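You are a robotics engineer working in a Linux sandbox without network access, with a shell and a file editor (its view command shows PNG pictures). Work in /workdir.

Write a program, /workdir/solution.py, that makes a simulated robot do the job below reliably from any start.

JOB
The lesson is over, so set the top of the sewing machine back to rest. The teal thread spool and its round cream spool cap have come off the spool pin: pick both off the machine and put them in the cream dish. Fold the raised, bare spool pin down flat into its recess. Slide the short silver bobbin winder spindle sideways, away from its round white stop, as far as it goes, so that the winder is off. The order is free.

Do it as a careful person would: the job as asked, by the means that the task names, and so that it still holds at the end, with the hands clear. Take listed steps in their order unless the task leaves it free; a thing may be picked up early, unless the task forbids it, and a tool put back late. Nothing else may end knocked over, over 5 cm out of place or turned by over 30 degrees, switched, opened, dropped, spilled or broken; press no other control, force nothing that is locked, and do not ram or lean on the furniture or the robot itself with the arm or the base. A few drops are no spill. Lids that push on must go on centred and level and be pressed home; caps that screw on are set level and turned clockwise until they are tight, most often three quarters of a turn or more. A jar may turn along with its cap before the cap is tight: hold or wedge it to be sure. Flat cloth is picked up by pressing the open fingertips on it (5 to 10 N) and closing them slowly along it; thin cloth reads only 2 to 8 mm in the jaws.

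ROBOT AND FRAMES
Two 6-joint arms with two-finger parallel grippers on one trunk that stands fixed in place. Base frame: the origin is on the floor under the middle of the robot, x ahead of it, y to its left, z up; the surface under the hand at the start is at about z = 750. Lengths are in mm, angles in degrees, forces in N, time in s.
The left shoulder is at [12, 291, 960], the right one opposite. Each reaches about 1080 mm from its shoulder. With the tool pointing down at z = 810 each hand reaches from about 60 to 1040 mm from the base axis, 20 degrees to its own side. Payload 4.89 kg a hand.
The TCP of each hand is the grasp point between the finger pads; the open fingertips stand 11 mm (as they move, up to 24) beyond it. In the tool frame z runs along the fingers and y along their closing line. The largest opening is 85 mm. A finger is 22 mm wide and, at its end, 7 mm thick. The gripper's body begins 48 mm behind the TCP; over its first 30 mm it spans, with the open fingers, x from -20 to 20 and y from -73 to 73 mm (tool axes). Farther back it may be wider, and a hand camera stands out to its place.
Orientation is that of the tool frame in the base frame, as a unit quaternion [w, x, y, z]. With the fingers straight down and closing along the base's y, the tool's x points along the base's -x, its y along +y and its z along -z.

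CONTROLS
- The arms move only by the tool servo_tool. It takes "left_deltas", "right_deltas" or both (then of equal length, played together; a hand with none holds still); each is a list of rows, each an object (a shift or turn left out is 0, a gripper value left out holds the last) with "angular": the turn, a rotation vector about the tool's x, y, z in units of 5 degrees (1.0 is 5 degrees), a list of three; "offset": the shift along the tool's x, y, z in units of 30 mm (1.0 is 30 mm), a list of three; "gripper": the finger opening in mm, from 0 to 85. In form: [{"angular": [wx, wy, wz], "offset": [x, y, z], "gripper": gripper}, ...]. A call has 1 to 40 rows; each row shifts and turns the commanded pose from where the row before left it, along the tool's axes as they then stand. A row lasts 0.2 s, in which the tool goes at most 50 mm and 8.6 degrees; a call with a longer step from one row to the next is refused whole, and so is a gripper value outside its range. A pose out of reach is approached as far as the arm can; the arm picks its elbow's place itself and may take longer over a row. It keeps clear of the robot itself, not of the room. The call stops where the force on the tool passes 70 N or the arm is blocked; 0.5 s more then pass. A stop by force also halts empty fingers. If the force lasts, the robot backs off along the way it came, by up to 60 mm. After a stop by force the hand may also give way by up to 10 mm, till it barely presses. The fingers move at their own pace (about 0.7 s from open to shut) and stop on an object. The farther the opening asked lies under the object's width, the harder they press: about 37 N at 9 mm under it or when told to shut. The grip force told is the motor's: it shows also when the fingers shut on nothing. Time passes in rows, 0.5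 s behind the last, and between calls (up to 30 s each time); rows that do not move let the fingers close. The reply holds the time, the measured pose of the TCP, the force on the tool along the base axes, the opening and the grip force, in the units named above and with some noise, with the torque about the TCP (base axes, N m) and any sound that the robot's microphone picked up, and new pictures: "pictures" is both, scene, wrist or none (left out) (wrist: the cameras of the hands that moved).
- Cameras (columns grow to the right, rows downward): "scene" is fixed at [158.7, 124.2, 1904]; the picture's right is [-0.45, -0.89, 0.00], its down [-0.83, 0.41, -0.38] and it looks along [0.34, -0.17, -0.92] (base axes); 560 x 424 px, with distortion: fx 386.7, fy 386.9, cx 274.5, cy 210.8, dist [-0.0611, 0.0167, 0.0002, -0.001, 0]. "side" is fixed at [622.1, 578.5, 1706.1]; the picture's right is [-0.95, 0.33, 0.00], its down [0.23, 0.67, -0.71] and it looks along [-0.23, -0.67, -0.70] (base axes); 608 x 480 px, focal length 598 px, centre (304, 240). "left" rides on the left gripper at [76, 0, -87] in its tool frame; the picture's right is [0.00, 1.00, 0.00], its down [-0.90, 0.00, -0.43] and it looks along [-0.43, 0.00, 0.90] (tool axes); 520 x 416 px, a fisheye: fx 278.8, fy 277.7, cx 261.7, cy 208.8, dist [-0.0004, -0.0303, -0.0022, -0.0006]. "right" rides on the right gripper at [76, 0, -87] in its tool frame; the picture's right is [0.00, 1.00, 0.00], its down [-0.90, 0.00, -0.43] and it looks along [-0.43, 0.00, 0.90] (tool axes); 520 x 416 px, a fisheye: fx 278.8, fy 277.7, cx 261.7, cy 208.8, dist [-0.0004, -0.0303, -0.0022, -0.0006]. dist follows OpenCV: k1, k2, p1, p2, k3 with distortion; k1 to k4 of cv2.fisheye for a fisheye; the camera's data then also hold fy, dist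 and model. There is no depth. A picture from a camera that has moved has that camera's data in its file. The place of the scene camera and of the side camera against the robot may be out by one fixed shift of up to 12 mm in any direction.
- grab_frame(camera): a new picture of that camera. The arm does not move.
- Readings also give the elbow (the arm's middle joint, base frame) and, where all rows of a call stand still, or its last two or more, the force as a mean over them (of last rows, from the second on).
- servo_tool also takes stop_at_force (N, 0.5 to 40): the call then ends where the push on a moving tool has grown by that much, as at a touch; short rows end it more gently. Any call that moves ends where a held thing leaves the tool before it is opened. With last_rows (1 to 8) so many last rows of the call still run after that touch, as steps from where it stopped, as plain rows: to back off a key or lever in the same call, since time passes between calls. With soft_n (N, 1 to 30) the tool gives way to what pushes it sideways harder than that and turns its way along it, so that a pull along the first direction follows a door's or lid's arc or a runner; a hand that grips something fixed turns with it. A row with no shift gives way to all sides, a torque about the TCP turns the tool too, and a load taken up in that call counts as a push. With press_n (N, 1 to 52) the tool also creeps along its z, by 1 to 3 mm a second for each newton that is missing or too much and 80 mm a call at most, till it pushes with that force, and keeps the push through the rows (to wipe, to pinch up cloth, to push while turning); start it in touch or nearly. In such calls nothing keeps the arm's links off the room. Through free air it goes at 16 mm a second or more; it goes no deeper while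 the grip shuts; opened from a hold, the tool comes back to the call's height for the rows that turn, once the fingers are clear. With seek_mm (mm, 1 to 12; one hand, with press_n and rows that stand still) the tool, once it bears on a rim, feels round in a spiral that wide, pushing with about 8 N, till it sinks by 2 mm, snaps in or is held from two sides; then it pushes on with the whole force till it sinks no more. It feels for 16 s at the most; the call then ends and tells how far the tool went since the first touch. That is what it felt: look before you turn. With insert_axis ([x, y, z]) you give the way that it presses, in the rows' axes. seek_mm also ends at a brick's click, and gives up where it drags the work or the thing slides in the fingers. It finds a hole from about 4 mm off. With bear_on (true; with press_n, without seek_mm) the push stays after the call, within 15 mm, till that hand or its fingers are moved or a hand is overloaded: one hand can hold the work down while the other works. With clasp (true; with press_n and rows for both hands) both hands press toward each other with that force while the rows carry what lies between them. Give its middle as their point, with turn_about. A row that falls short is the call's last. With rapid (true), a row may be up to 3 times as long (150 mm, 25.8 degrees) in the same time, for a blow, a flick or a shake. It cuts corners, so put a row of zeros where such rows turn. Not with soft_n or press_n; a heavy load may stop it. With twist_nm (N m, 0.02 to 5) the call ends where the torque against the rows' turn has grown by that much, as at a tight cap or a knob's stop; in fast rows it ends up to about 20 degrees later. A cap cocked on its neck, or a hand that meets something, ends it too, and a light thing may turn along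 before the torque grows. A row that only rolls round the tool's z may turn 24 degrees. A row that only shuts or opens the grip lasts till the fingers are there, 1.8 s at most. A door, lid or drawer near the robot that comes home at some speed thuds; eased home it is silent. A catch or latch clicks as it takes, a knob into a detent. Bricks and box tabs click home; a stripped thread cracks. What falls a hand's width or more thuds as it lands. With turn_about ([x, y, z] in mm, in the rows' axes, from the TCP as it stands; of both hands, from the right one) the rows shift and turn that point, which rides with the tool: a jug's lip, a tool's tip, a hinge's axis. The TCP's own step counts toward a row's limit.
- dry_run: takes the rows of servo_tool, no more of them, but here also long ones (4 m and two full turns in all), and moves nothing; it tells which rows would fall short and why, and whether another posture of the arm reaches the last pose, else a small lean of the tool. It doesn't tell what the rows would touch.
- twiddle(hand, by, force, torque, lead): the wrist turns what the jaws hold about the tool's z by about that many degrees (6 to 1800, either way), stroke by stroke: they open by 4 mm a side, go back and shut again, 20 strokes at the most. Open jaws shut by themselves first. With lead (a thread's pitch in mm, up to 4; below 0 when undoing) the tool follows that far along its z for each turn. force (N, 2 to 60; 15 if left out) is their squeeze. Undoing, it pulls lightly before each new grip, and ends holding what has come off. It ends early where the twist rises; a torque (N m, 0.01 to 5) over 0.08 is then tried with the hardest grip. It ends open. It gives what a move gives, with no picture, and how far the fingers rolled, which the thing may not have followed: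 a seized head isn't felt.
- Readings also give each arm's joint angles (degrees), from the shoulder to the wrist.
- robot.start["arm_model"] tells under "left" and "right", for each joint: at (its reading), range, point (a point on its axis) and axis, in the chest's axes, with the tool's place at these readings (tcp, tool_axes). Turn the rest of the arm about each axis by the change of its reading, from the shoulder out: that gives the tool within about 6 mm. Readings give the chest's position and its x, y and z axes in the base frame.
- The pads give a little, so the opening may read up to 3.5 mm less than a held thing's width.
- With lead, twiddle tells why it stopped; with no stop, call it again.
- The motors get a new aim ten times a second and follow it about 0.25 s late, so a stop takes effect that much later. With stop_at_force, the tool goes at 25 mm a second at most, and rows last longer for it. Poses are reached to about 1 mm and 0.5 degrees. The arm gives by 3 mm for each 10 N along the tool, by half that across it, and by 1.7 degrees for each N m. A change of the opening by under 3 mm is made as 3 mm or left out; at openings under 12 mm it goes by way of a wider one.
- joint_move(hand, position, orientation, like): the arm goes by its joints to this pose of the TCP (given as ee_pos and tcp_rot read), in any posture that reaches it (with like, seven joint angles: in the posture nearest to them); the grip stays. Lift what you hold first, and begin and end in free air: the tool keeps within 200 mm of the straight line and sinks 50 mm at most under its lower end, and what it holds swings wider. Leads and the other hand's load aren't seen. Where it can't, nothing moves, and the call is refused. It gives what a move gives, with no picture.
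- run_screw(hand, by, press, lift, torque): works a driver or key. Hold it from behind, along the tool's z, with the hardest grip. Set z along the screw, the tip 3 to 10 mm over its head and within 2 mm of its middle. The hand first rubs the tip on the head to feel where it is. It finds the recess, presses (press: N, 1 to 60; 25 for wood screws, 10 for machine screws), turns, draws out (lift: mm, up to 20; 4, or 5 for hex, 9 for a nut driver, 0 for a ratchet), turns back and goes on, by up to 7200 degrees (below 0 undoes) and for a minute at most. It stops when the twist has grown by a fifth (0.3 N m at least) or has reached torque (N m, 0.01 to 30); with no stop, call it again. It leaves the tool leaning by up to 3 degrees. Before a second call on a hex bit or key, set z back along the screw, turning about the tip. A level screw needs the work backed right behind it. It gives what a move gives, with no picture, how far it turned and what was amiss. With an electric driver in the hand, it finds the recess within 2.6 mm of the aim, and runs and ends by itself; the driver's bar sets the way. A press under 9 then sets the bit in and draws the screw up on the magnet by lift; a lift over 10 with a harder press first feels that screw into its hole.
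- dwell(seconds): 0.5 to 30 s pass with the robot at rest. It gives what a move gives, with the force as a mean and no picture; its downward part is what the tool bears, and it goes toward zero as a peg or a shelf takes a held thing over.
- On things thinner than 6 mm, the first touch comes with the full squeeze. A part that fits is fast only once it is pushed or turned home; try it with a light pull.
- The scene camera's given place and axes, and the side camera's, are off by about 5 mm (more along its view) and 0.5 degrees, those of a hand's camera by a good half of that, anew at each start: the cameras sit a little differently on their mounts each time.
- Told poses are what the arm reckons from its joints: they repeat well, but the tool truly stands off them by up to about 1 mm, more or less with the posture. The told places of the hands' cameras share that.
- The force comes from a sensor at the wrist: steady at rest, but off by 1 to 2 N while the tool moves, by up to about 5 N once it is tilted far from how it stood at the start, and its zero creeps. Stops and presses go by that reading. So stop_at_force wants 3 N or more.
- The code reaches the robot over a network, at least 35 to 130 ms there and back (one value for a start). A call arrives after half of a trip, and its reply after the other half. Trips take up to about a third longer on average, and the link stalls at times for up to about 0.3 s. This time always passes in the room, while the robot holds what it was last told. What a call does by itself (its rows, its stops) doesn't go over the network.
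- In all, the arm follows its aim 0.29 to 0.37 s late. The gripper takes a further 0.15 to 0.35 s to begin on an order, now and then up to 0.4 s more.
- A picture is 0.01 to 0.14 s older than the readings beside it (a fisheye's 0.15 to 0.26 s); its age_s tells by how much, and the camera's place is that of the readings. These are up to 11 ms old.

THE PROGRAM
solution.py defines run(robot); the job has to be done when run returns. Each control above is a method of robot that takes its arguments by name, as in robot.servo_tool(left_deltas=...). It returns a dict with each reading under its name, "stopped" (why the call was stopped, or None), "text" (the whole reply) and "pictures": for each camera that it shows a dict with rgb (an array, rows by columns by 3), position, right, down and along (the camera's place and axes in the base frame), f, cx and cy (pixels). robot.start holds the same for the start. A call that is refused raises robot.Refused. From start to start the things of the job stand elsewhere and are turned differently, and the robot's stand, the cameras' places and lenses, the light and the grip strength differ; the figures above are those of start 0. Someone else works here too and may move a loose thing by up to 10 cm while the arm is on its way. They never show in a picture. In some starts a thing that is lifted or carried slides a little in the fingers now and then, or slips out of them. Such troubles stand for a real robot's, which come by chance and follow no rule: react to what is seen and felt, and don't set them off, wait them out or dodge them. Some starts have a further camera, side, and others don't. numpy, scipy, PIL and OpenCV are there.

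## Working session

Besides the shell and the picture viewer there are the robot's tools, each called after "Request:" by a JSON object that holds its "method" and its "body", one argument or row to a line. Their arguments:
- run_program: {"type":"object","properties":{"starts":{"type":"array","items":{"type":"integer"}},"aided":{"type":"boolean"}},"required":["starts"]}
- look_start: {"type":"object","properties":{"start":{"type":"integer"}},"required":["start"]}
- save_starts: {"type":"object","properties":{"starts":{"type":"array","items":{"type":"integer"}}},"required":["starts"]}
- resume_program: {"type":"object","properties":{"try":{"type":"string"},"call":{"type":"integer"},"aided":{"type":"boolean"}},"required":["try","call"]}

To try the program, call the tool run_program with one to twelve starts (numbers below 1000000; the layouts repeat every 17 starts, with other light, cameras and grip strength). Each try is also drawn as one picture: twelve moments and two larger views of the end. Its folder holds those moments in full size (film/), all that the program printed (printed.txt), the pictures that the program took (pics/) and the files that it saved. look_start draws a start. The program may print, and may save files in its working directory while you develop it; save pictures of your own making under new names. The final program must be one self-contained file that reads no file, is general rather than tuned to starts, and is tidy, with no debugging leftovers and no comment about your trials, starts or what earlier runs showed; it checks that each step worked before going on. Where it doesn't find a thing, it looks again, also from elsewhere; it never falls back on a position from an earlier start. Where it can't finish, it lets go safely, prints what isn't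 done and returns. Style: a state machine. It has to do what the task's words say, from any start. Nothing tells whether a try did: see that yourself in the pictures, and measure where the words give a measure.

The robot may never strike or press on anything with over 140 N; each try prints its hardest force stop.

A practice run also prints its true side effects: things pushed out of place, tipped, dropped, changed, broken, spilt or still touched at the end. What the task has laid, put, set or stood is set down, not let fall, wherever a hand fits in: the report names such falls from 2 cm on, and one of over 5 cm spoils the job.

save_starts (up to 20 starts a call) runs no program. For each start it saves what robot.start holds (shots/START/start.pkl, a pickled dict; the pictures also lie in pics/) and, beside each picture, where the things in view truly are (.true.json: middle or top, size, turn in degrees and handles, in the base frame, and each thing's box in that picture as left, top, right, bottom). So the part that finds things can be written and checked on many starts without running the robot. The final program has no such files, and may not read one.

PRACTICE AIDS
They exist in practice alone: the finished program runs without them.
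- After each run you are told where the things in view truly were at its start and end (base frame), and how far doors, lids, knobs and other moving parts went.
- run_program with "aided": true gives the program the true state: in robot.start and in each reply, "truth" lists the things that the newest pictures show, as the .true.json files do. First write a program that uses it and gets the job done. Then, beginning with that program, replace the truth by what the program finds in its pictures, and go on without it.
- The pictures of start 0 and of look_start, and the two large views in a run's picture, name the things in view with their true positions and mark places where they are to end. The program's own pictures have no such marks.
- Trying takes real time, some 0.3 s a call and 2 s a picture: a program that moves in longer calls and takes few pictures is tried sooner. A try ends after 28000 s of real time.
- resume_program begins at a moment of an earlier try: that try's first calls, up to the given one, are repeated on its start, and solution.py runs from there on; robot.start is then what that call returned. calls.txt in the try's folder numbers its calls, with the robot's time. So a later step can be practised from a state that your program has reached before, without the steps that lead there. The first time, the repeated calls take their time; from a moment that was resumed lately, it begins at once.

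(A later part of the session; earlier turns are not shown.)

```bash
cd /workdir && cat mk.sh && wc -l src/*.py && cat src/a_vision.py
```

```text
#!/bin/bash
cd /workdir
cat src/a_vision.py src/b_plan.py src/c_job.py > dev/cur.py
if [ "$1" = final ]; then cp dev/cur.py solution.py; else cat dev/cur.py dev/wrap.py $1 > solution.py; fi
python -c "import ast;ast.parse(open('solution.py').read())" && wc -l solution.py
  496 src/a_vision.py
   87 src/b_plan.py
  486 src/c_job.py
 1069 total
"""Sets the top of a sewing machine back to rest, with the left hand and its camera.

Lengths are in mm, angles in degrees, forces in N. The machine's own frame has its origin on
the top face, over the hinge of the spool pin: x points to the machine's rear, y along the
recess and z up.
"""
from collections import Counter
from dataclasses import dataclass
from enum import Enum, auto
from itertools import product

import cv2
import numpy as np
from scipy.optimize import least_squares
from scipy.spatial.transform import Rotation

UP = np.array([0.0, 0.0, 1.0])

# The robot.
TABLE_Z = 750.0
CAMERA_AT = np.array([76.0, 0.0, -87.0])
CAMERA_AXES = np.array([[0.0, 1.0, 0.0], [-0.903, 0.0, -0.430], [-0.430, 0.0, 0.903]]).T
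MOUNT_SPREAD = np.array([3.0, 3.0, 3.0, 0.35, 0.35, 0.35])
WIDE_OPEN = 85.0

# The machine, in its own frame. A box is its lowest and its highest corner.
MACHINE_HEIGHT = 294.5
RECESS = np.array([[-25.0, -4.0, -26.5], [24.0, 124.0, 0.0]])
HEAD = np.array([[-88.0, -128.0, -150.0], [37.0, 245.0, 0.0]])
BED = np.array([[-110.0, -135.0, -MACHINE_HEIGHT], [54.0, 259.0, -222.5]])
FITTINGS = np.array([
    [[-108.0, -128.0, -222.5], [35.0, 20.0, -35.0]],      # pillar with its dials
    [[-65.0, 170.0, -222.5], [10.0, 240.0, -150.0]],      # needle and foot
    [[-62.0, -154.0, -96.0], [16.0, -128.0, -19.0]],      # handwheel
    [[-135.0, 62.0, -263.0], [-110.0, 112.0, -247.0]],    # handle of the drawer
    [[-41.0, -90.0, 0.0], [-18.0, -46.0, 18.0]],          # winder and its stop
    [[-5.5, -5.5, -9.0], [5.5, 5.5, 3.0]],                # hinge of the spool pin
])
HINGE = np.array([0.0, 0.0, -2.5])
PIN_LENGTH, PIN_RADIUS, PIN_RAISED = 92.0, 2.5, 80.0
SPINDLE_ON = np.array([-34.2, -57.0, 0.0])
SPINDLE_TRAVEL, SPINDLE_RADIUS = 7.0, 3.0

# The loose things.
SPOOL_RADIUS, SPOOL_LENGTH = 13.0, 48.0
THREAD_RADIUS, THREAD_LENGTH = 11.8, 39.0
CAP_RADIUS, CAP_HEIGHT, CAP_HUB = 21.5, 13.0, 11.0
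DISH_RADIUS, DISH_HEIGHT, DISH_FLOOR = 57.3, 34.0, 7.0


# ------------------------------------------------------------------------------- geometry

def unit(vectors):
    return vectors / (np.linalg.norm(vectors, axis=-1, keepdims=True) + 1e-12)


def turn(axis, angle):
    return Rotation.from_euler(axis, angle, degrees=True).as_matrix()


def direction(yaw, rise=0.0):
    return turn('z', yaw) @ turn('y', -rise)[:, 0]


def heading(vector):
    return np.degrees(np.arctan2(vector[1], vector[0]))


def wrap(angle, period):
    return (angle + period / 2) % period - period / 2


def spacing(a, b):
    """The level distance between two points."""
    return float(np.linalg.norm((a - b)[:2]))


def over(box, point, margin=0.0):
    return bool(np.all(point[:2] > box[0, :2] - margin) and np.all(point[:2] < box[1, :2] + margin))


def box_distance(box, points):
    """The distance from a box, below zero inside it."""
    beyond = np.maximum(box[0] - points, points - box[1])
    return np.linalg.norm(np.maximum(beyond, 0), axis=-1) + np.minimum(beyond.max(axis=-1), 0)


def rod_distance(start, end, points):
    along = end - start
    share = np.clip((points - start) @ along / (along @ along), 0, 1)
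    return np.linalg.norm(points - start - share[..., None] * along, axis=-1)


def dish_distance(dish, points):
    """The distance from the wall of the dish, given the middle of its rim."""
    section = np.stack([np.linalg.norm((points - dish)[..., :2], axis=-1), (points - dish)[..., 2]], axis=-1)
    return rod_distance(np.array([40.0, DISH_FLOOR - DISH_HEIGHT]), np.array([DISH_RADIUS, 0.0]), section) - 2


def pin_point(angle, along, above=0.0):
    """A point that turns with the spool pin, in the machine's frame."""
    return HINGE + turn('x', angle) @ [0.0, along, above]


def tip_reach(opening):
    """How far the fingertips stand beyond the TCP."""
    return np.sqrt(57.15 ** 2 - (opening / 2 - 4.9) ** 2) - 32.04


@dataclass
class Machine:
    origin: np.ndarray
    yaw: float

    def to_base(self, points):
        return np.asarray(points, float) @ turn('z', self.yaw).T + self.origin

    def to_own(self, points):
        return (points - self.origin) @ turn('z', self.yaw)

    @property
    def table_z(self):
        return self.origin[2] - MACHINE_HEIGHT

    def distance(self, points):
        """The distance from the machine with its pin raised, below zero inside it."""
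        own = self.to_own(points)
        open_recess = RECESS + [[0, 0, 0], [0, 0, 100]]
        head = np.maximum(box_distance(HEAD, own), -box_distance(open_recess, own))
        pin = rod_distance(HINGE, pin_point(PIN_RAISED, PIN_LENGTH), own) - PIN_RADIUS
        return np.min([head, pin] + [box_distance(box, own) for box in (BED, *FITTINGS)], axis=0)


@dataclass
class Thing:
    """A spool or a cap: its middle, the direction of its axis and half of its height as it lies."""
    centre: np.ndarray
    axis: np.ndarray
    half_height: float

    @property
    def upright(self):
        return abs(self.axis[2]) > 0.7


@dataclass
class Scene:
    """The machine, and the middle of the dish's rim."""
    machine: Machine = None
    dish: np.ndarray = None

    def distance(self, points):
        table = points[..., 2] - self.machine.table_z
        return np.min([self.machine.distance(points), dish_distance(self.dish, points), table], axis=0)

    def on_top(self, point):
        own = self.machine.to_own(point)
        return over(HEAD, own) and own[2] > HEAD[0, 2]

    def in_recess(self, point):
        return self.on_top(point) and over(RECESS, self.machine.to_own(point))

    def in_dish(self, point):
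        return spacing(point, self.dish) < DISH_RADIUS - 15 and point[2] < self.dish[2] + 10

    def below(self, point):
        """The point under this one on the nearest face."""
        if self.on_top(point):
            level = RECESS[0, 2] if self.in_recess(point) else 0.0
        elif over(BED, self.machine.to_own(point)):
            level = BED[1, 2]
        else:
            level = BED[0, 2] + (DISH_FLOOR if spacing(point, self.dish) < DISH_RADIUS else 0.0)
        return np.r_[point[:2], self.machine.origin[2] + level]

    def resting_points(self, eye, ray, height):
        """The points of a ray, in sight of the eye, that lie `height` over the face under them."""
        levels = np.array([0.0, RECESS[0, 2], BED[1, 2], BED[0, 2] + DISH_FLOOR, BED[0, 2]])
        reaches = (self.machine.origin[2] + levels + height - eye[2]) / min(ray[2], -1e-6)
        points = [eye + reach * ray for reach in reaches if 0 < reach < 900]
        return [point for point in points if abs(point[2] - self.below(point)[2] - height) < 1
                and self.machine.distance(np.linspace(eye, point, 150)).min() > -7]

    def thing_at(self, centre, axis, half_height):
        """A thing that seems to be within a few mm of the face under it rests on that face."""
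        resting = self.below(centre) + half_height * UP
        return Thing(resting if abs(resting[2] - centre[2]) < 4 else centre, axis, half_height)


# ------------------------------------------------------------------------------- pictures

class View:
    """A picture from the hand's fisheye camera, with the place from which it was taken."""

    def __init__(self, picture, opening, mount):
        red, green, blue = cv2.split(cv2.GaussianBlur(picture['rgb'].astype(np.float32), (0, 0), 0.6))
        self.pale = blue
        self.teal = np.minimum(green, blue) - red
        self.teal_mask = (self.teal > 0.13 * (green + red) + 4).astype(np.uint8)
        self.focal = np.array([picture['f'], picture['fy']])
        self.middle = np.array([picture['cx'], picture['cy']])
        self.lens = np.r_[np.asarray(picture['dist'])[::-1], 1.0]
        told_axes = np.stack([picture['right'], picture['down'], picture['along']], axis=1)
        self.told = np.array(picture['position'], float), Rotation.from_matrix(told_axes).as_matrix()
        self.opening = opening
        self.remount(mount)

    def remount(self, mount):
        """Corrects the told place of the camera by a shift and a turn in its own axes."""
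        position, axes = self.told
        self.eye = position + axes @ mount[:3]
        self.axes = axes @ Rotation.from_rotvec(mount[3:], degrees=True).as_matrix()

    def pixels(self, points):
        local = (points - self.eye) @ self.axes
        radius = np.hypot(local[..., 0], local[..., 1]) + 1e-9
        angle = np.minimum(np.arctan2(radius, local[..., 2]), 1.4)
        bent = angle * np.polyval(self.lens, angle ** 2)
        return self.middle + self.focal * local[..., :2] * (bent / radius)[..., None]

    def ray(self, pixel):
        offset = (pixel - self.middle) / self.focal
        bent = angle = np.linalg.norm(offset)
        for _ in range(10):
            angle = bent / np.polyval(self.lens, angle ** 2)
        return self.axes @ np.r_[unit(offset) * np.sin(angle), np.cos(angle)]

    def sample(self, image, points):
        pixels = self.pixels(points).astype(np.float32)
        return cv2.remap(image, pixels, None, cv2.INTER_LINEAR, borderMode=cv2.BORDER_REPLICATE)

    def shows(self, points):
        """Which points lie inside the picture and are not behind the gripper."""
        pixels = self.pixels(points)
        shown = np.all((pixels > 2) & (pixels < np.array(self.pale.shape[::-1]) - 3), axis=-1)
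        shown &= np.linalg.norm((pixels - self.middle) / self.focal, axis=-1) < 0.98
        rays = (points - self.eye) @ self.axes @ CAMERA_AXES.T
        for finger_side in (11.0, -11.0):
            hit = CAMERA_AT + rays * (finger_side - CAMERA_AT[0]) / np.minimum(rays[..., :1], -1e-6)
            back = tip_reach(self.opening) + 4 - hit[..., 2]
            aside = np.abs(hit[..., 1]) - self.opening / 2
            shown &= ~((back > 0) & (aside > -4) & (aside < 14 + 0.6 * back) | (back > 55))
        return shown


# An outline is an array of short strokes (count, 2, 3), each with its bright side on its left.

def strokes(points):
    return np.stack([points[:-1], points[1:]], axis=1)


def line(start, end, stroke=4.0):
    count = int(np.linalg.norm(np.subtract(end, start)) / stroke) + 2
    return strokes(np.linspace(start, end, count))


def arc(centre, radius, first, last, count):
    angles = np.radians(np.linspace(first, last, count + 1))
    radius = radius / np.cos((angles[1] - angles[0]) / 2)
    return strokes(np.asarray(centre) + radius * np.c_[np.cos(angles), np.sin(angles), 0 * angles])


def trace_edges(view, image, outline, reach):
    """Seeks each stroke's edge within `reach` pixels. Returns camera rays and their contrasts."""
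    middles = outline.mean(axis=1)
    sights = middles - view.eye
    pixel = np.linalg.norm(sights, axis=1, keepdims=True) / view.focal[0]
    across = unit(np.cross(outline[:, 1] - outline[:, 0], sights)) * pixel
    offsets = np.arange(-3 * reach - 3, 3 * reach + 4) / 3
    profiles = view.sample(image, middles[:, None] + offsets[:, None] * across[:, None])
    rises = profiles[:, 6:] - profiles[:, :-6]
    best = rises.argmax(axis=1)
    peak = np.clip(best, 2, rises.shape[1] - 3)
    before, rise, after = (rises[np.arange(len(peak)), peak + k] for k in (-2, 0, 2))
    shifts = offsets[peak + 3] + (before - after) / np.minimum(before - 2 * rise + after, -1e-3) / 3
    rays = (sights + shifts[:, None] * across) @ view.axes
    return unit(rays), np.where((best == peak) & view.shows(middles), rise, 0.0)


def fit_outline(views, outline_of, guess, spread, reaches, channel='pale', mount=None):
    """Fits the parameters of an outline to the edges in the views.

    With `mount` the camera's mounting is fitted too, as six further parameters.
    Returns the parameters and the share of the visible strokes that lie on an edge.
    """
    size = len(guess)
    values = prior = np.asarray(guess, float)
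    if mount is not None:
        values, prior, spread = np.r_[guess, mount], np.r_[guess, np.zeros(6)], np.r_[spread, MOUNT_SPREAD]

    def misses(trial):
        result = []
        for view, (rays, contrasts) in zip(views, traced):
            if mount is not None:
                view.remount(trial[size:])
            outline = outline_of(trial[:size], view)
            normals = unit(np.cross(outline[:, 1] - outline[:, 0], outline[:, 0] - view.eye))
            result.append(((rays @ view.axes.T * normals).sum(axis=1) * view.focal[0])[contrasts > 5])
        return np.concatenate(result)

    def costs(trial):
        scaled = misses(trial) / 0.6
        return np.r_[0.6 * np.sign(scaled) * np.sqrt(np.log1p(scaled ** 2)), (trial - prior) / spread]

    for reach in reaches:
        traced = [trace_edges(view, getattr(view, channel), outline_of(values[:size], view), reach)
                  for view in views]
        values = least_squares(costs, values, x_scale=np.minimum(spread, 3.0), max_nfev=30).x
    on_edge = np.sum(np.abs(misses(values)) < 1.0)
    shown = [view.shows(outline_of(values[:size], view).mean(axis=1)) for view in views]
    return values, on_edge / max(np.sum(shown), 0.5 * np.size(shown))


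class Plan:
    """A level plane as a view shows it, for matching outlines all over it."""

    def __init__(self, view, middle, half_size, cell):
        steps = np.arange(-half_size, half_size, cell)
        self.cell = cell
        self.points = middle + np.stack(np.meshgrid(steps, steps, [0.0], indexing='ij'), axis=-1)[:, :, 0]
        pale = view.sample(view.pale, self.points)
        slopes = np.stack(np.gradient(cv2.GaussianBlur(pale, (0, 0), 0.7)), axis=-1)
        slopes /= np.linalg.norm(slopes, axis=-1, keepdims=True) + 0.03 * pale[..., None] + 1.0
        self.slopes = (slopes * view.shows(self.points)[..., None]).astype(np.float32)

    def match(self, outline):
        """How well the outline's strokes meet edges, for each place of its origin: -1 to 1."""
        cells = np.round(outline.mean(axis=1)[:, :2] / self.cell).astype(int)
        normals = unit(np.cross(UP, outline[:, 1] - outline[:, 0]))[:, :2] / len(outline)
        half = np.abs(cells).max()
        kernel = np.zeros((2 * half + 1, 2 * half + 1, 2), np.float32)
        np.add.at(kernel, tuple((cells + half).T), normals)
        return sum(cv2.filter2D(self.slopes[..., k], -1, kernel[..., k], borderType=cv2.BORDER_CONSTANT)
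                   for k in (0, 1))

    def peaks(self, scores, count, least):
        """The best local maxima, as (score, point)."""
        local = (scores == cv2.dilate(scores, np.ones((9, 9), np.uint8))) & (scores > least)
        return sorted(zip(scores[local], self.points[local]), key=lambda peak: -peak[0])[:count]


# ---------------------------------------------------------------------- finding the things

MACHINE_OUTLINE = np.concatenate([
    line((34.5, -120, 0), (34.5, -24, 0)),                # rear edge
    line((34.5, 146, 0), (34.5, 238, 0)),
    line((36.8, -14, 2.7), (36.8, 135, 2.7)),             # carrying handle
    line((-58, -128, 0), (28, -128, 0)),                  # ends
    line((28, 245.1, 0), (-58, 245.1, 0)),
    line((-25.1, 6, 0), (-25.1, 118, 0)),                 # front edge of the recess
    line((-39, 210.7, 0), (-60, 210.7, 0), 3.0),          # slot of the take-up lever
    line((-60, 214.4, 0), (-39, 214.4, 0), 3.0),
    arc((4.2, 188, 1.5), 5.2, 360, 0, 10),                # thread guide
    arc((-34.2, -52.1, 0), 6.5, 170, 10, 7),              # slot of the winder
])
DISH_OUTLINE = arc((0, 0, 0), DISH_RADIUS, 0, 360, 60)
CAP_HOLE_OUTLINE = arc((0, 0, 0), 2.4, 360, 0, 12)
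PIN_LIT_RADIUS = 1.8


def fit_machine(views, machine, height_spread, reaches, mount=None):
    """Returns the fitted machine, the fitted camera mounting and the quality of the fit."""
    values, quality = fit_outline(
        views, lambda pose, view: Machine(pose[:3], pose[3]).to_base(MACHINE_OUTLINE),
        np.r_[machine.origin, machine.yaw], [30.0, 30.0, height_spread, 10.0], reaches, mount=mount)
    return Machine(values[:3], values[3]), values[4:], quality


def find_machine(view):
    plan = Plan(view, np.r_[view.eye[:2] + [100, 0], TABLE_Z + MACHINE_HEIGHT], 400, 4.0)
    guesses = [(score, Machine(point, yaw)) for yaw in np.arange(-180.0, 180.0, 3.0)
               for score, point in plan.peaks(plan.match(MACHINE_OUTLINE @ turn('z', yaw).T), 1, 0.15)]
    guesses.sort(key=lambda guess: -guess[0])
    fits = [fit_machine([view], guess, 6.0, (7, 4, 3)) for _, guess in guesses[:5]]
    machine, _, quality = max(fits, key=lambda fit: fit[2], default=(None, None, 0.0))
    return machine if quality > 0.55 else None


def fit_dish(view, centre):
    return fit_outline([view], lambda place, _: DISH_OUTLINE + place, centre, [20.0, 20.0, 1.0], (6, 3))


def find_dish(view, machine):
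    """The middle of the dish's rim."""
    plan = Plan(view, np.r_[view.eye[:2], machine.table_z + DISH_HEIGHT], 480, 3.0)
    fits = [fit_dish(view, point) for _, point in plan.peaks(plan.match(DISH_OUTLINE), 4, 0.2)
            if not over(BED, machine.to_own(point))]
    centre, quality = max(fits, key=lambda fit: fit[1], default=(None, 0.0))
    return centre if quality > 0.6 else None


def thread_outline(pose, view):
    """The border of the thread that a view shows of a spool at (x, y, z, yaw, rise)."""
    centre, axis = pose[:3], direction(*pose[3:])
    towards = view.eye - centre
    towards = towards - axis * (towards @ axis)
    limit = np.arccos(min(THREAD_RADIUS / np.linalg.norm(towards), 0.9))
    ends, sweep = np.linspace(1, -1, 13), np.linspace(1, -1, 9)
    lengthwise = np.r_[np.ones(9), ends[1:], -np.ones(8), -ends[1:]] * THREAD_LENGTH / 2
    around = np.r_[sweep, -np.ones(12), -sweep[1:], np.ones(12)] * limit
    radial = (np.outer(np.cos(around), unit(towards)) + np.outer(np.sin(around), unit(np.cross(axis, towards))))
    return strokes(centre + np.outer(lengthwise, axis) + THREAD_RADIUS * radial)


def overlap(view, blob, pose):
    """Intersection over union of a teal blob and the thread of a spool at a pose."""
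    drawn = np.zeros_like(blob)
    corners = np.round(8 * view.pixels(thread_outline(pose, view)[:, 0])).astype(np.int32)
    cv2.fillPoly(drawn, [corners], 1, shift=3)
    return np.count_nonzero(drawn & blob) / max(np.count_nonzero(drawn | blob), 1)


def find_spool(views, scene):
    """Seeks the spool in the last view and fits it to all of them."""
    view = views[-1]
    _, labels, stats, middles = cv2.connectedComponentsWithStats(view.teal_mask)
    best, best_quality = None, 0.6
    for label in np.flatnonzero(stats[1:, cv2.CC_STAT_AREA] > 60) + 1:
        blob, ray = (labels == label).astype(np.uint8), view.ray(middles[label])
        poses = [np.r_[point, yaw, 0.0] for point in scene.resting_points(view.eye, ray, SPOOL_RADIUS)
                 for yaw in range(0, 180, 15)]
        poses += [np.r_[point, 0.0, 90.0] for point in scene.resting_points(view.eye, ray, SPOOL_LENGTH / 2)]
        scores = [overlap(view, blob, pose) for pose in poses]
        if max(scores, default=0.0) < 0.5:
            continue
        pose, quality = fit_outline(views, thread_outline, poses[int(np.argmax(scores))],
                                    [15.0, 15.0, 3.0, 20.0, 6.0], (12, 6, 3), channel='teal')
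        if quality > best_quality and overlap(view, blob, pose) > 0.65:
            half_height = SPOOL_LENGTH / 2 if abs(pose[4]) > 45 else SPOOL_RADIUS
            best, best_quality = scene.thing_at(pose[:3], direction(*pose[3:]), half_height), quality
    return best


def cap_likeness(view, hub):
    """Over 1 for a round dark hole in a smooth pale disc that ends at the cap's radius."""
    angles = np.linspace(0, 2 * np.pi, 32, endpoint=False)
    points = hub + np.arange(26.0)[:, None, None] * np.c_[np.cos(angles), np.sin(angles), 0 * angles]
    rings = view.sample(view.pale, points)
    rings /= np.median(rings[5:15]) + 1.0
    hole = rings[:2].mean()
    if hole > 0.8 or np.percentile(rings[5] - hole, 10) < 0.6 * (1 - hole):
        return 0.0
    drops = rings[:-3] - rings[3:]
    roughness = np.percentile(np.abs(drops[8:13]).max(axis=0), 60)
    border = np.percentile(drops[16:22].max(axis=0), 25)
    return border / max(roughness + 0.01, 0.05) if view.shows(points[-1]).mean() > 0.6 else 0.0


def spot_cap(view, scene):
    """The cap's hub as one view tells it, over the face that suits it best."""
    near, wide = (cv2.GaussianBlur(view.pale, (0, 0), size) for size in (0.8, 4.0))
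    darkness = (wide - near) / (wide + 25)
    darkest = darkness == cv2.dilate(darkness, np.ones((7, 7), np.uint8))
    spots = np.argwhere(darkest & (darkness > 0.08) & (wide > 40))
    hubs = [hub for spot in spots for hub in scene.resting_points(view.eye, view.ray(spot[::-1]), CAP_HUB)]
    scores = [cap_likeness(view, hub) for hub in hubs]
    if max(scores, default=0.0) < 1.0:
        return None
    hub = hubs[int(np.argmax(scores))]
    return fit_outline([view], lambda place, _: CAP_HOLE_OUTLINE + place, hub, [3.0, 3.0, 0.1], (2, 2))[0]


def find_cap(views, scene):
    """Crosses the lines of sight to the cap's hub; with only one, it lies on a face."""
    sightings = [(view.eye, hub) for view in views for hub in [spot_cap(view, scene)] if hub is not None]
    if not sightings:
        return None
    last = sightings[-1][1]

    def misses(point):
        return np.concatenate([np.cross(point - eye, unit(hub - eye)) for eye, hub in sightings]
                              + [0.05 * (point - last)])

    crossing = least_squares(misses, last)
    hub = crossing.x if np.abs(crossing.fun).max() < 4 else last
    return scene.thing_at(hub - (CAP_HUB - CAP_HEIGHT / 2) * UP, UP, CAP_HEIGHT / 2)


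def pin_angle(view, machine):
    """The angle of a spool pin that lies in or just over its recess; None if it isn't there."""
    def outline(angle, _):
        root, tip = (machine.to_base(pin_point(angle[0], along)) for along in (12.0, PIN_LENGTH - 4))
        side = PIN_LIT_RADIUS * unit(np.cross(tip - root, view.eye - root))
        return np.concatenate([strokes(np.linspace(root + side, tip + side, 20)),
                               strokes(np.linspace(tip - side, root - side, 20))])

    angle, quality = fit_outline([view], outline, [0.0], [20.0], (4, 3))
    return angle[0] if quality > 0.6 else None


def winder_gap(view, machine):
    """How much of the dark slot lies open on the spindle's off side."""
    steps = np.arange(SPINDLE_RADIUS, SPINDLE_RADIUS + SPINDLE_TRAVEL + 1, 0.25)
    slot = SPINDLE_ON + np.outer(steps, [0.0, 1.0, 0.0])
    inside, beside = view.sample(view.pale, machine.to_base([slot, slot + [-12.0, -8.0, 0.0]]))
    return 0.25 * np.count_nonzero(inside < 0.33 * np.median(beside))
```

```bash
cd /workdir && cat src/b_plan.py && cat dev/inj.py dev/wrap.py
```

```text
# ------------------------------------------------------------------------ planning a grasp

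# A finger's half width and its thickness, by the distance from its tip.
FINGER_SHAPE = np.array([[0.0, 11.0, 6.5], [6.5, 11.0, 6.5], [7.0, 11.3, 13.0], [36.0, 11.3, 13.5],
                         [48.0, 13.6, 30.0], [80.0, 18.0, 36.0], [100.0, 20.0, 39.0]])
CRUISE = 115.0          # fingertips over the machine's top, clear of the raised pin
STAND_OFF = 110.0       # where an approach along the fingers begins
LIFT = 28.0             # straight up, out of the recess
AMPLE_GAP = 3.5
PLAY, PINCH = 10.0, 6.0     # the opening over a thing's width before the grip, and under it after


def tool_axes(yaw, pitch=0.0):
    """Fingers down, closing along y at yaw 0. A pitch below 0 leans the hand to its camera's side."""
    return turn('z', yaw) @ np.diag([-1.0, 1.0, -1.0]) @ turn('y', pitch)


def hand_points(opening):
    """Points on the fingers, palm, wrist and camera, in the tool's axes from between the fingertips."""
    back = np.r_[0:7:3, 7:100:4]
    half_width, thickness = (np.interp(back, FINGER_SHAPE[:, 0], FINGER_SHAPE[:, k]) for k in (1, 2))
    shares = np.linspace(0, 1, 5)
    fingers = [np.c_[(2 * across - 1) * half_width, side * (opening / 2 + out * thickness), -back]
               for across, out, side in product(shares, shares, (-1, 1))]
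    palm = np.array(list(product(np.linspace(-20, 20, 9), np.linspace(-40, 40, 17), [-60.0])))
    ring = np.array([direction(yaw) for yaw in range(0, 360, 30)])
    wrist = [48 * ring - height * UP for height in range(110, 330, 30)]
    camera = [CAMERA_AT + 25 * ring - height * UP for height in (0, 25, 50)]
    return np.concatenate([*fingers, palm, *wrist, *camera])


@dataclass
class Grasp:
    tip: np.ndarray
    yaw: float
    pitch: float
    width: float
    thing: Thing

    @property
    def axes(self):
        return tool_axes(self.yaw, self.pitch)

    def gap(self, scene, tips, opening):
        """The least gap round the hand at these places, not counting the face under the thing."""
        points = np.reshape(tips, (-1, 1, 3)) + hand_points(opening) @ self.axes.T
        points[..., 2] = np.maximum(points[..., 2], self.thing.centre[2] - self.thing.half_height + AMPLE_GAP)
        return scene.distance(points).min()

    def gap_on_way(self, scene):
        """The least gap on the way in, with open fingers, and on the way out."""
        start = self.tip - STAND_OFF * self.axes[:, 2]
        above = np.r_[start[:2], scene.machine.origin[2] + CRUISE]
        way_in = np.linspace([above, start], [start, self.tip], 12)
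        way_out = np.linspace([self.tip, self.tip + LIFT * UP], [self.tip + LIFT * UP, start + LIFT * UP], 8)
        return min(self.gap(scene, way_in, self.width + PLAY), self.gap(scene, way_out, self.width))

    def merit(self, gap):
        """Room counts most, then a hand that is little turned and leant, and grips the middle."""
        offset = spacing(self.tip, self.thing.centre)
        return min(gap, AMPLE_GAP) - 0.01 * abs(self.yaw) - 0.04 * abs(self.pitch) - 0.2 * offset


def ways_to_hold(name, thing):
    """The hand's yaw, the width between the jaws, and the tips' height over the thing's middle."""
    if name == 'cap':
        return [(yaw, 2 * CAP_RADIUS, -2.5) for yaw in range(-90, 91, 15)]
    if thing.upright:
        return [(yaw, 2 * THREAD_RADIUS, 0.0) for yaw in range(-90, 91, 15)]
    yaw = heading(thing.axis)
    return [(wrap(yaw + 90, 180), SPOOL_LENGTH, 2.0), (wrap(yaw, 180), 2 * THREAD_RADIUS, -4.0)]


def plan_grasp(name, thing, scene, least_gap):
    """The best grasp that has room all the way in and out; None if there is none."""
    grasps = [Grasp(thing.centre + offset * direction(yaw) + height * UP, yaw, pitch, width, thing)
              for yaw, width, height in ways_to_hold(name, thing)
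              for pitch, offset in product((-20, -25, -30, -45), (0, -2, 2, -4, 4, -6, 6))]

    def best(candidates, measure):
        gaps = [(measure(grasp), grasp) for grasp in candidates]
        return [grasp for gap, grasp in sorted(gaps, key=lambda pair: -pair[1].merit(pair[0])) if gap > least_gap]

    likely = best(grasps, lambda grasp: grasp.gap(scene, grasp.tip, grasp.width + PLAY))
    return next(iter(best(likely[:24], lambda grasp: grasp.gap_on_way(scene))), None)

# dish y -> (thing, move after grip, fraction)
_SC={108:('spool',1,1.0),-48:('spool',2,0.35),-52:('spool',2,1.0),179:('spool',3,0.8),216:('cap',1,1.0),140:('cap',2,0.4),43:('cap',2,1.0),94:('cap',3,0.75),
     -86:('spool',4,0.05),83:('cap',4,0.05),-20:('cap',3,0.35),191:('spool',3,0.25),-56:('spool',2,0.6),-2:('cap',2,0.2),-7:('cap',3,0.9),112:('spool',3,0.6),-24:('cap',3,0.6)}
def _inject(job):
    y=[t for t in job.robot.start['truth'] if t['name']=='button dish'][0]['centre'][1]
    what,nth,frac=_SC[min(_SC,key=lambda k:abs(k-y))]; print('inject',what,nth,frac)
    move=Hand.move; st={'n':0}
    def mv(self,tip,axes=None,step=40.0):
        if self is job.hand and job.grasp is not None and self.holding and job.step==what and abs(self.opening-job.grasp.width)<4:
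            st['n']+=1
            if st['n']==nth:
                move(self,self.tip+frac*(tip-self.tip),None,step); w=job.grasp.width
                _MSG.append('  ! drop at %s'%job.machine.to_own(self.tip)); self.grip(w+12); self.grip(w-PINCH)
                raise Trouble('injected slip')
        return move(self,tip,axes,step)
    Hand.move=mv


# ---- dev wrapper
import pickle as _pk
_LOG=[]; _MSG=[]; _K={}
np.set_printoptions(precision=1,suppress=True,linewidth=200)
class _Spy:
    def __init__(s,r): s._r=r; s.start=r.start; s.Refused=r.Refused; s.last=r.start; s.n=0
    def _see(s,x):
        s.n+=1
        for t in x.get('truth',[]) or []: _K[t['name']]=t
        return x
    def servo_tool(s,**k):
        x=s._see(s._r.servo_tool(**k)); s.last=x
        j=_J[0]
        if 'left_deltas' in k and j.machine is not None:
            tip=np.array(x['left_ee_pos'])+Rotation.from_quat(np.roll(x['left_tcp_rot'],-1)).as_matrix()[:,2]*tip_reach(x['left_opening'])
            _MSG.append('      c%d n%d %s own %s F %s open %.1f gf %.0f %s'%(s.n,len(k['left_deltas']),k.get('stop_at_force','-'),j.machine.to_own(tip),np.array(x['left_contact_force']),x['left_opening'],x['left_grip_force'],(x['stopped'] or '').replace('the force on the tool changed by as much as was asked','FORCE').replace('(left hand)','')[:160]))
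        return x
    def grab_frame(s,**k):
        x=s._see(s._r.grab_frame(**k)); j=_J[0]
        p=dict(x['pictures']['left']); _LOG.append((_S[0],p,dict(_K),[t['name'] for t in x.get('truth',[]) or []],j.hand.opening,j.scene.machine,j.scene.dish,j.mount)); _MSG.append('      pic %d'%(len(_LOG)-1))
        return x
_J=[None]; _S=['']
def _trace(name):
    f=getattr(Job,name)
    def g(self,*a,**k):
        _S[0]=name; _MSG.append('%s %s t=%.0f call %d'%(name.upper(),self.agenda[:1],self.robot.last['time'],self.robot.n))
        r=f(self,*a,**k)
        if name=='survey': _MSG.append('  # machine %s %.2f mount %s dish %s'%(self.machine.origin,self.machine.yaw,self.mount,self.scene.dish))
        return r
    setattr(Job,name,g)
for _s in State:
    if _s is not State.END: _trace(_s.name.lower())
def _spy(name,fmt):
    f=globals()[name]
    def g(*a,**k):
        r=f(*a,**k); _MSG.append('  # %s %s'%(name,fmt(r,*a))); return r
    globals()[name]=g
_spy('pin_angle',lambda r,*a:r); _spy('winder_gap',lambda r,*a:r)
_spy('plan_grasp',lambda g,n,t,sc,l:(g and (round(g.yaw),g.pitch,g.width,str(sc.machine.to_own(g.tip)),round(float(g.gap_on_way(sc)),1))))
_st=Job.seek_thing
def _seek(self):
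    t=_st(self); n={'spool':'thread spool','cap':'spool cap'}[self.step]
    _MSG.append('  # found %s'%(t and 'own %s from dish %s head %.0f rise %.2f err %s'%(self.machine.to_own(t.centre),t.centre-self.scene.dish,heading(t.axis),t.axis[2],t.centre-_K[n]['centre'] if n in _K else '')))
    return t
Job.seek_thing=_seek
def run(robot):
    spy=_Spy(robot); _J[0]=job=Job(spy)
    try:
        if '_inject' in globals(): _inject(job)
        job.run()
    finally:
        _pk.dump([l[:5]+((l[5].origin,l[5].yaw) if l[5] else None,)+l[6:] for l in _LOG],open('log.pkl','wb')); open('msg.txt','w').write('\n'.join(_MSG)+'\n')
```

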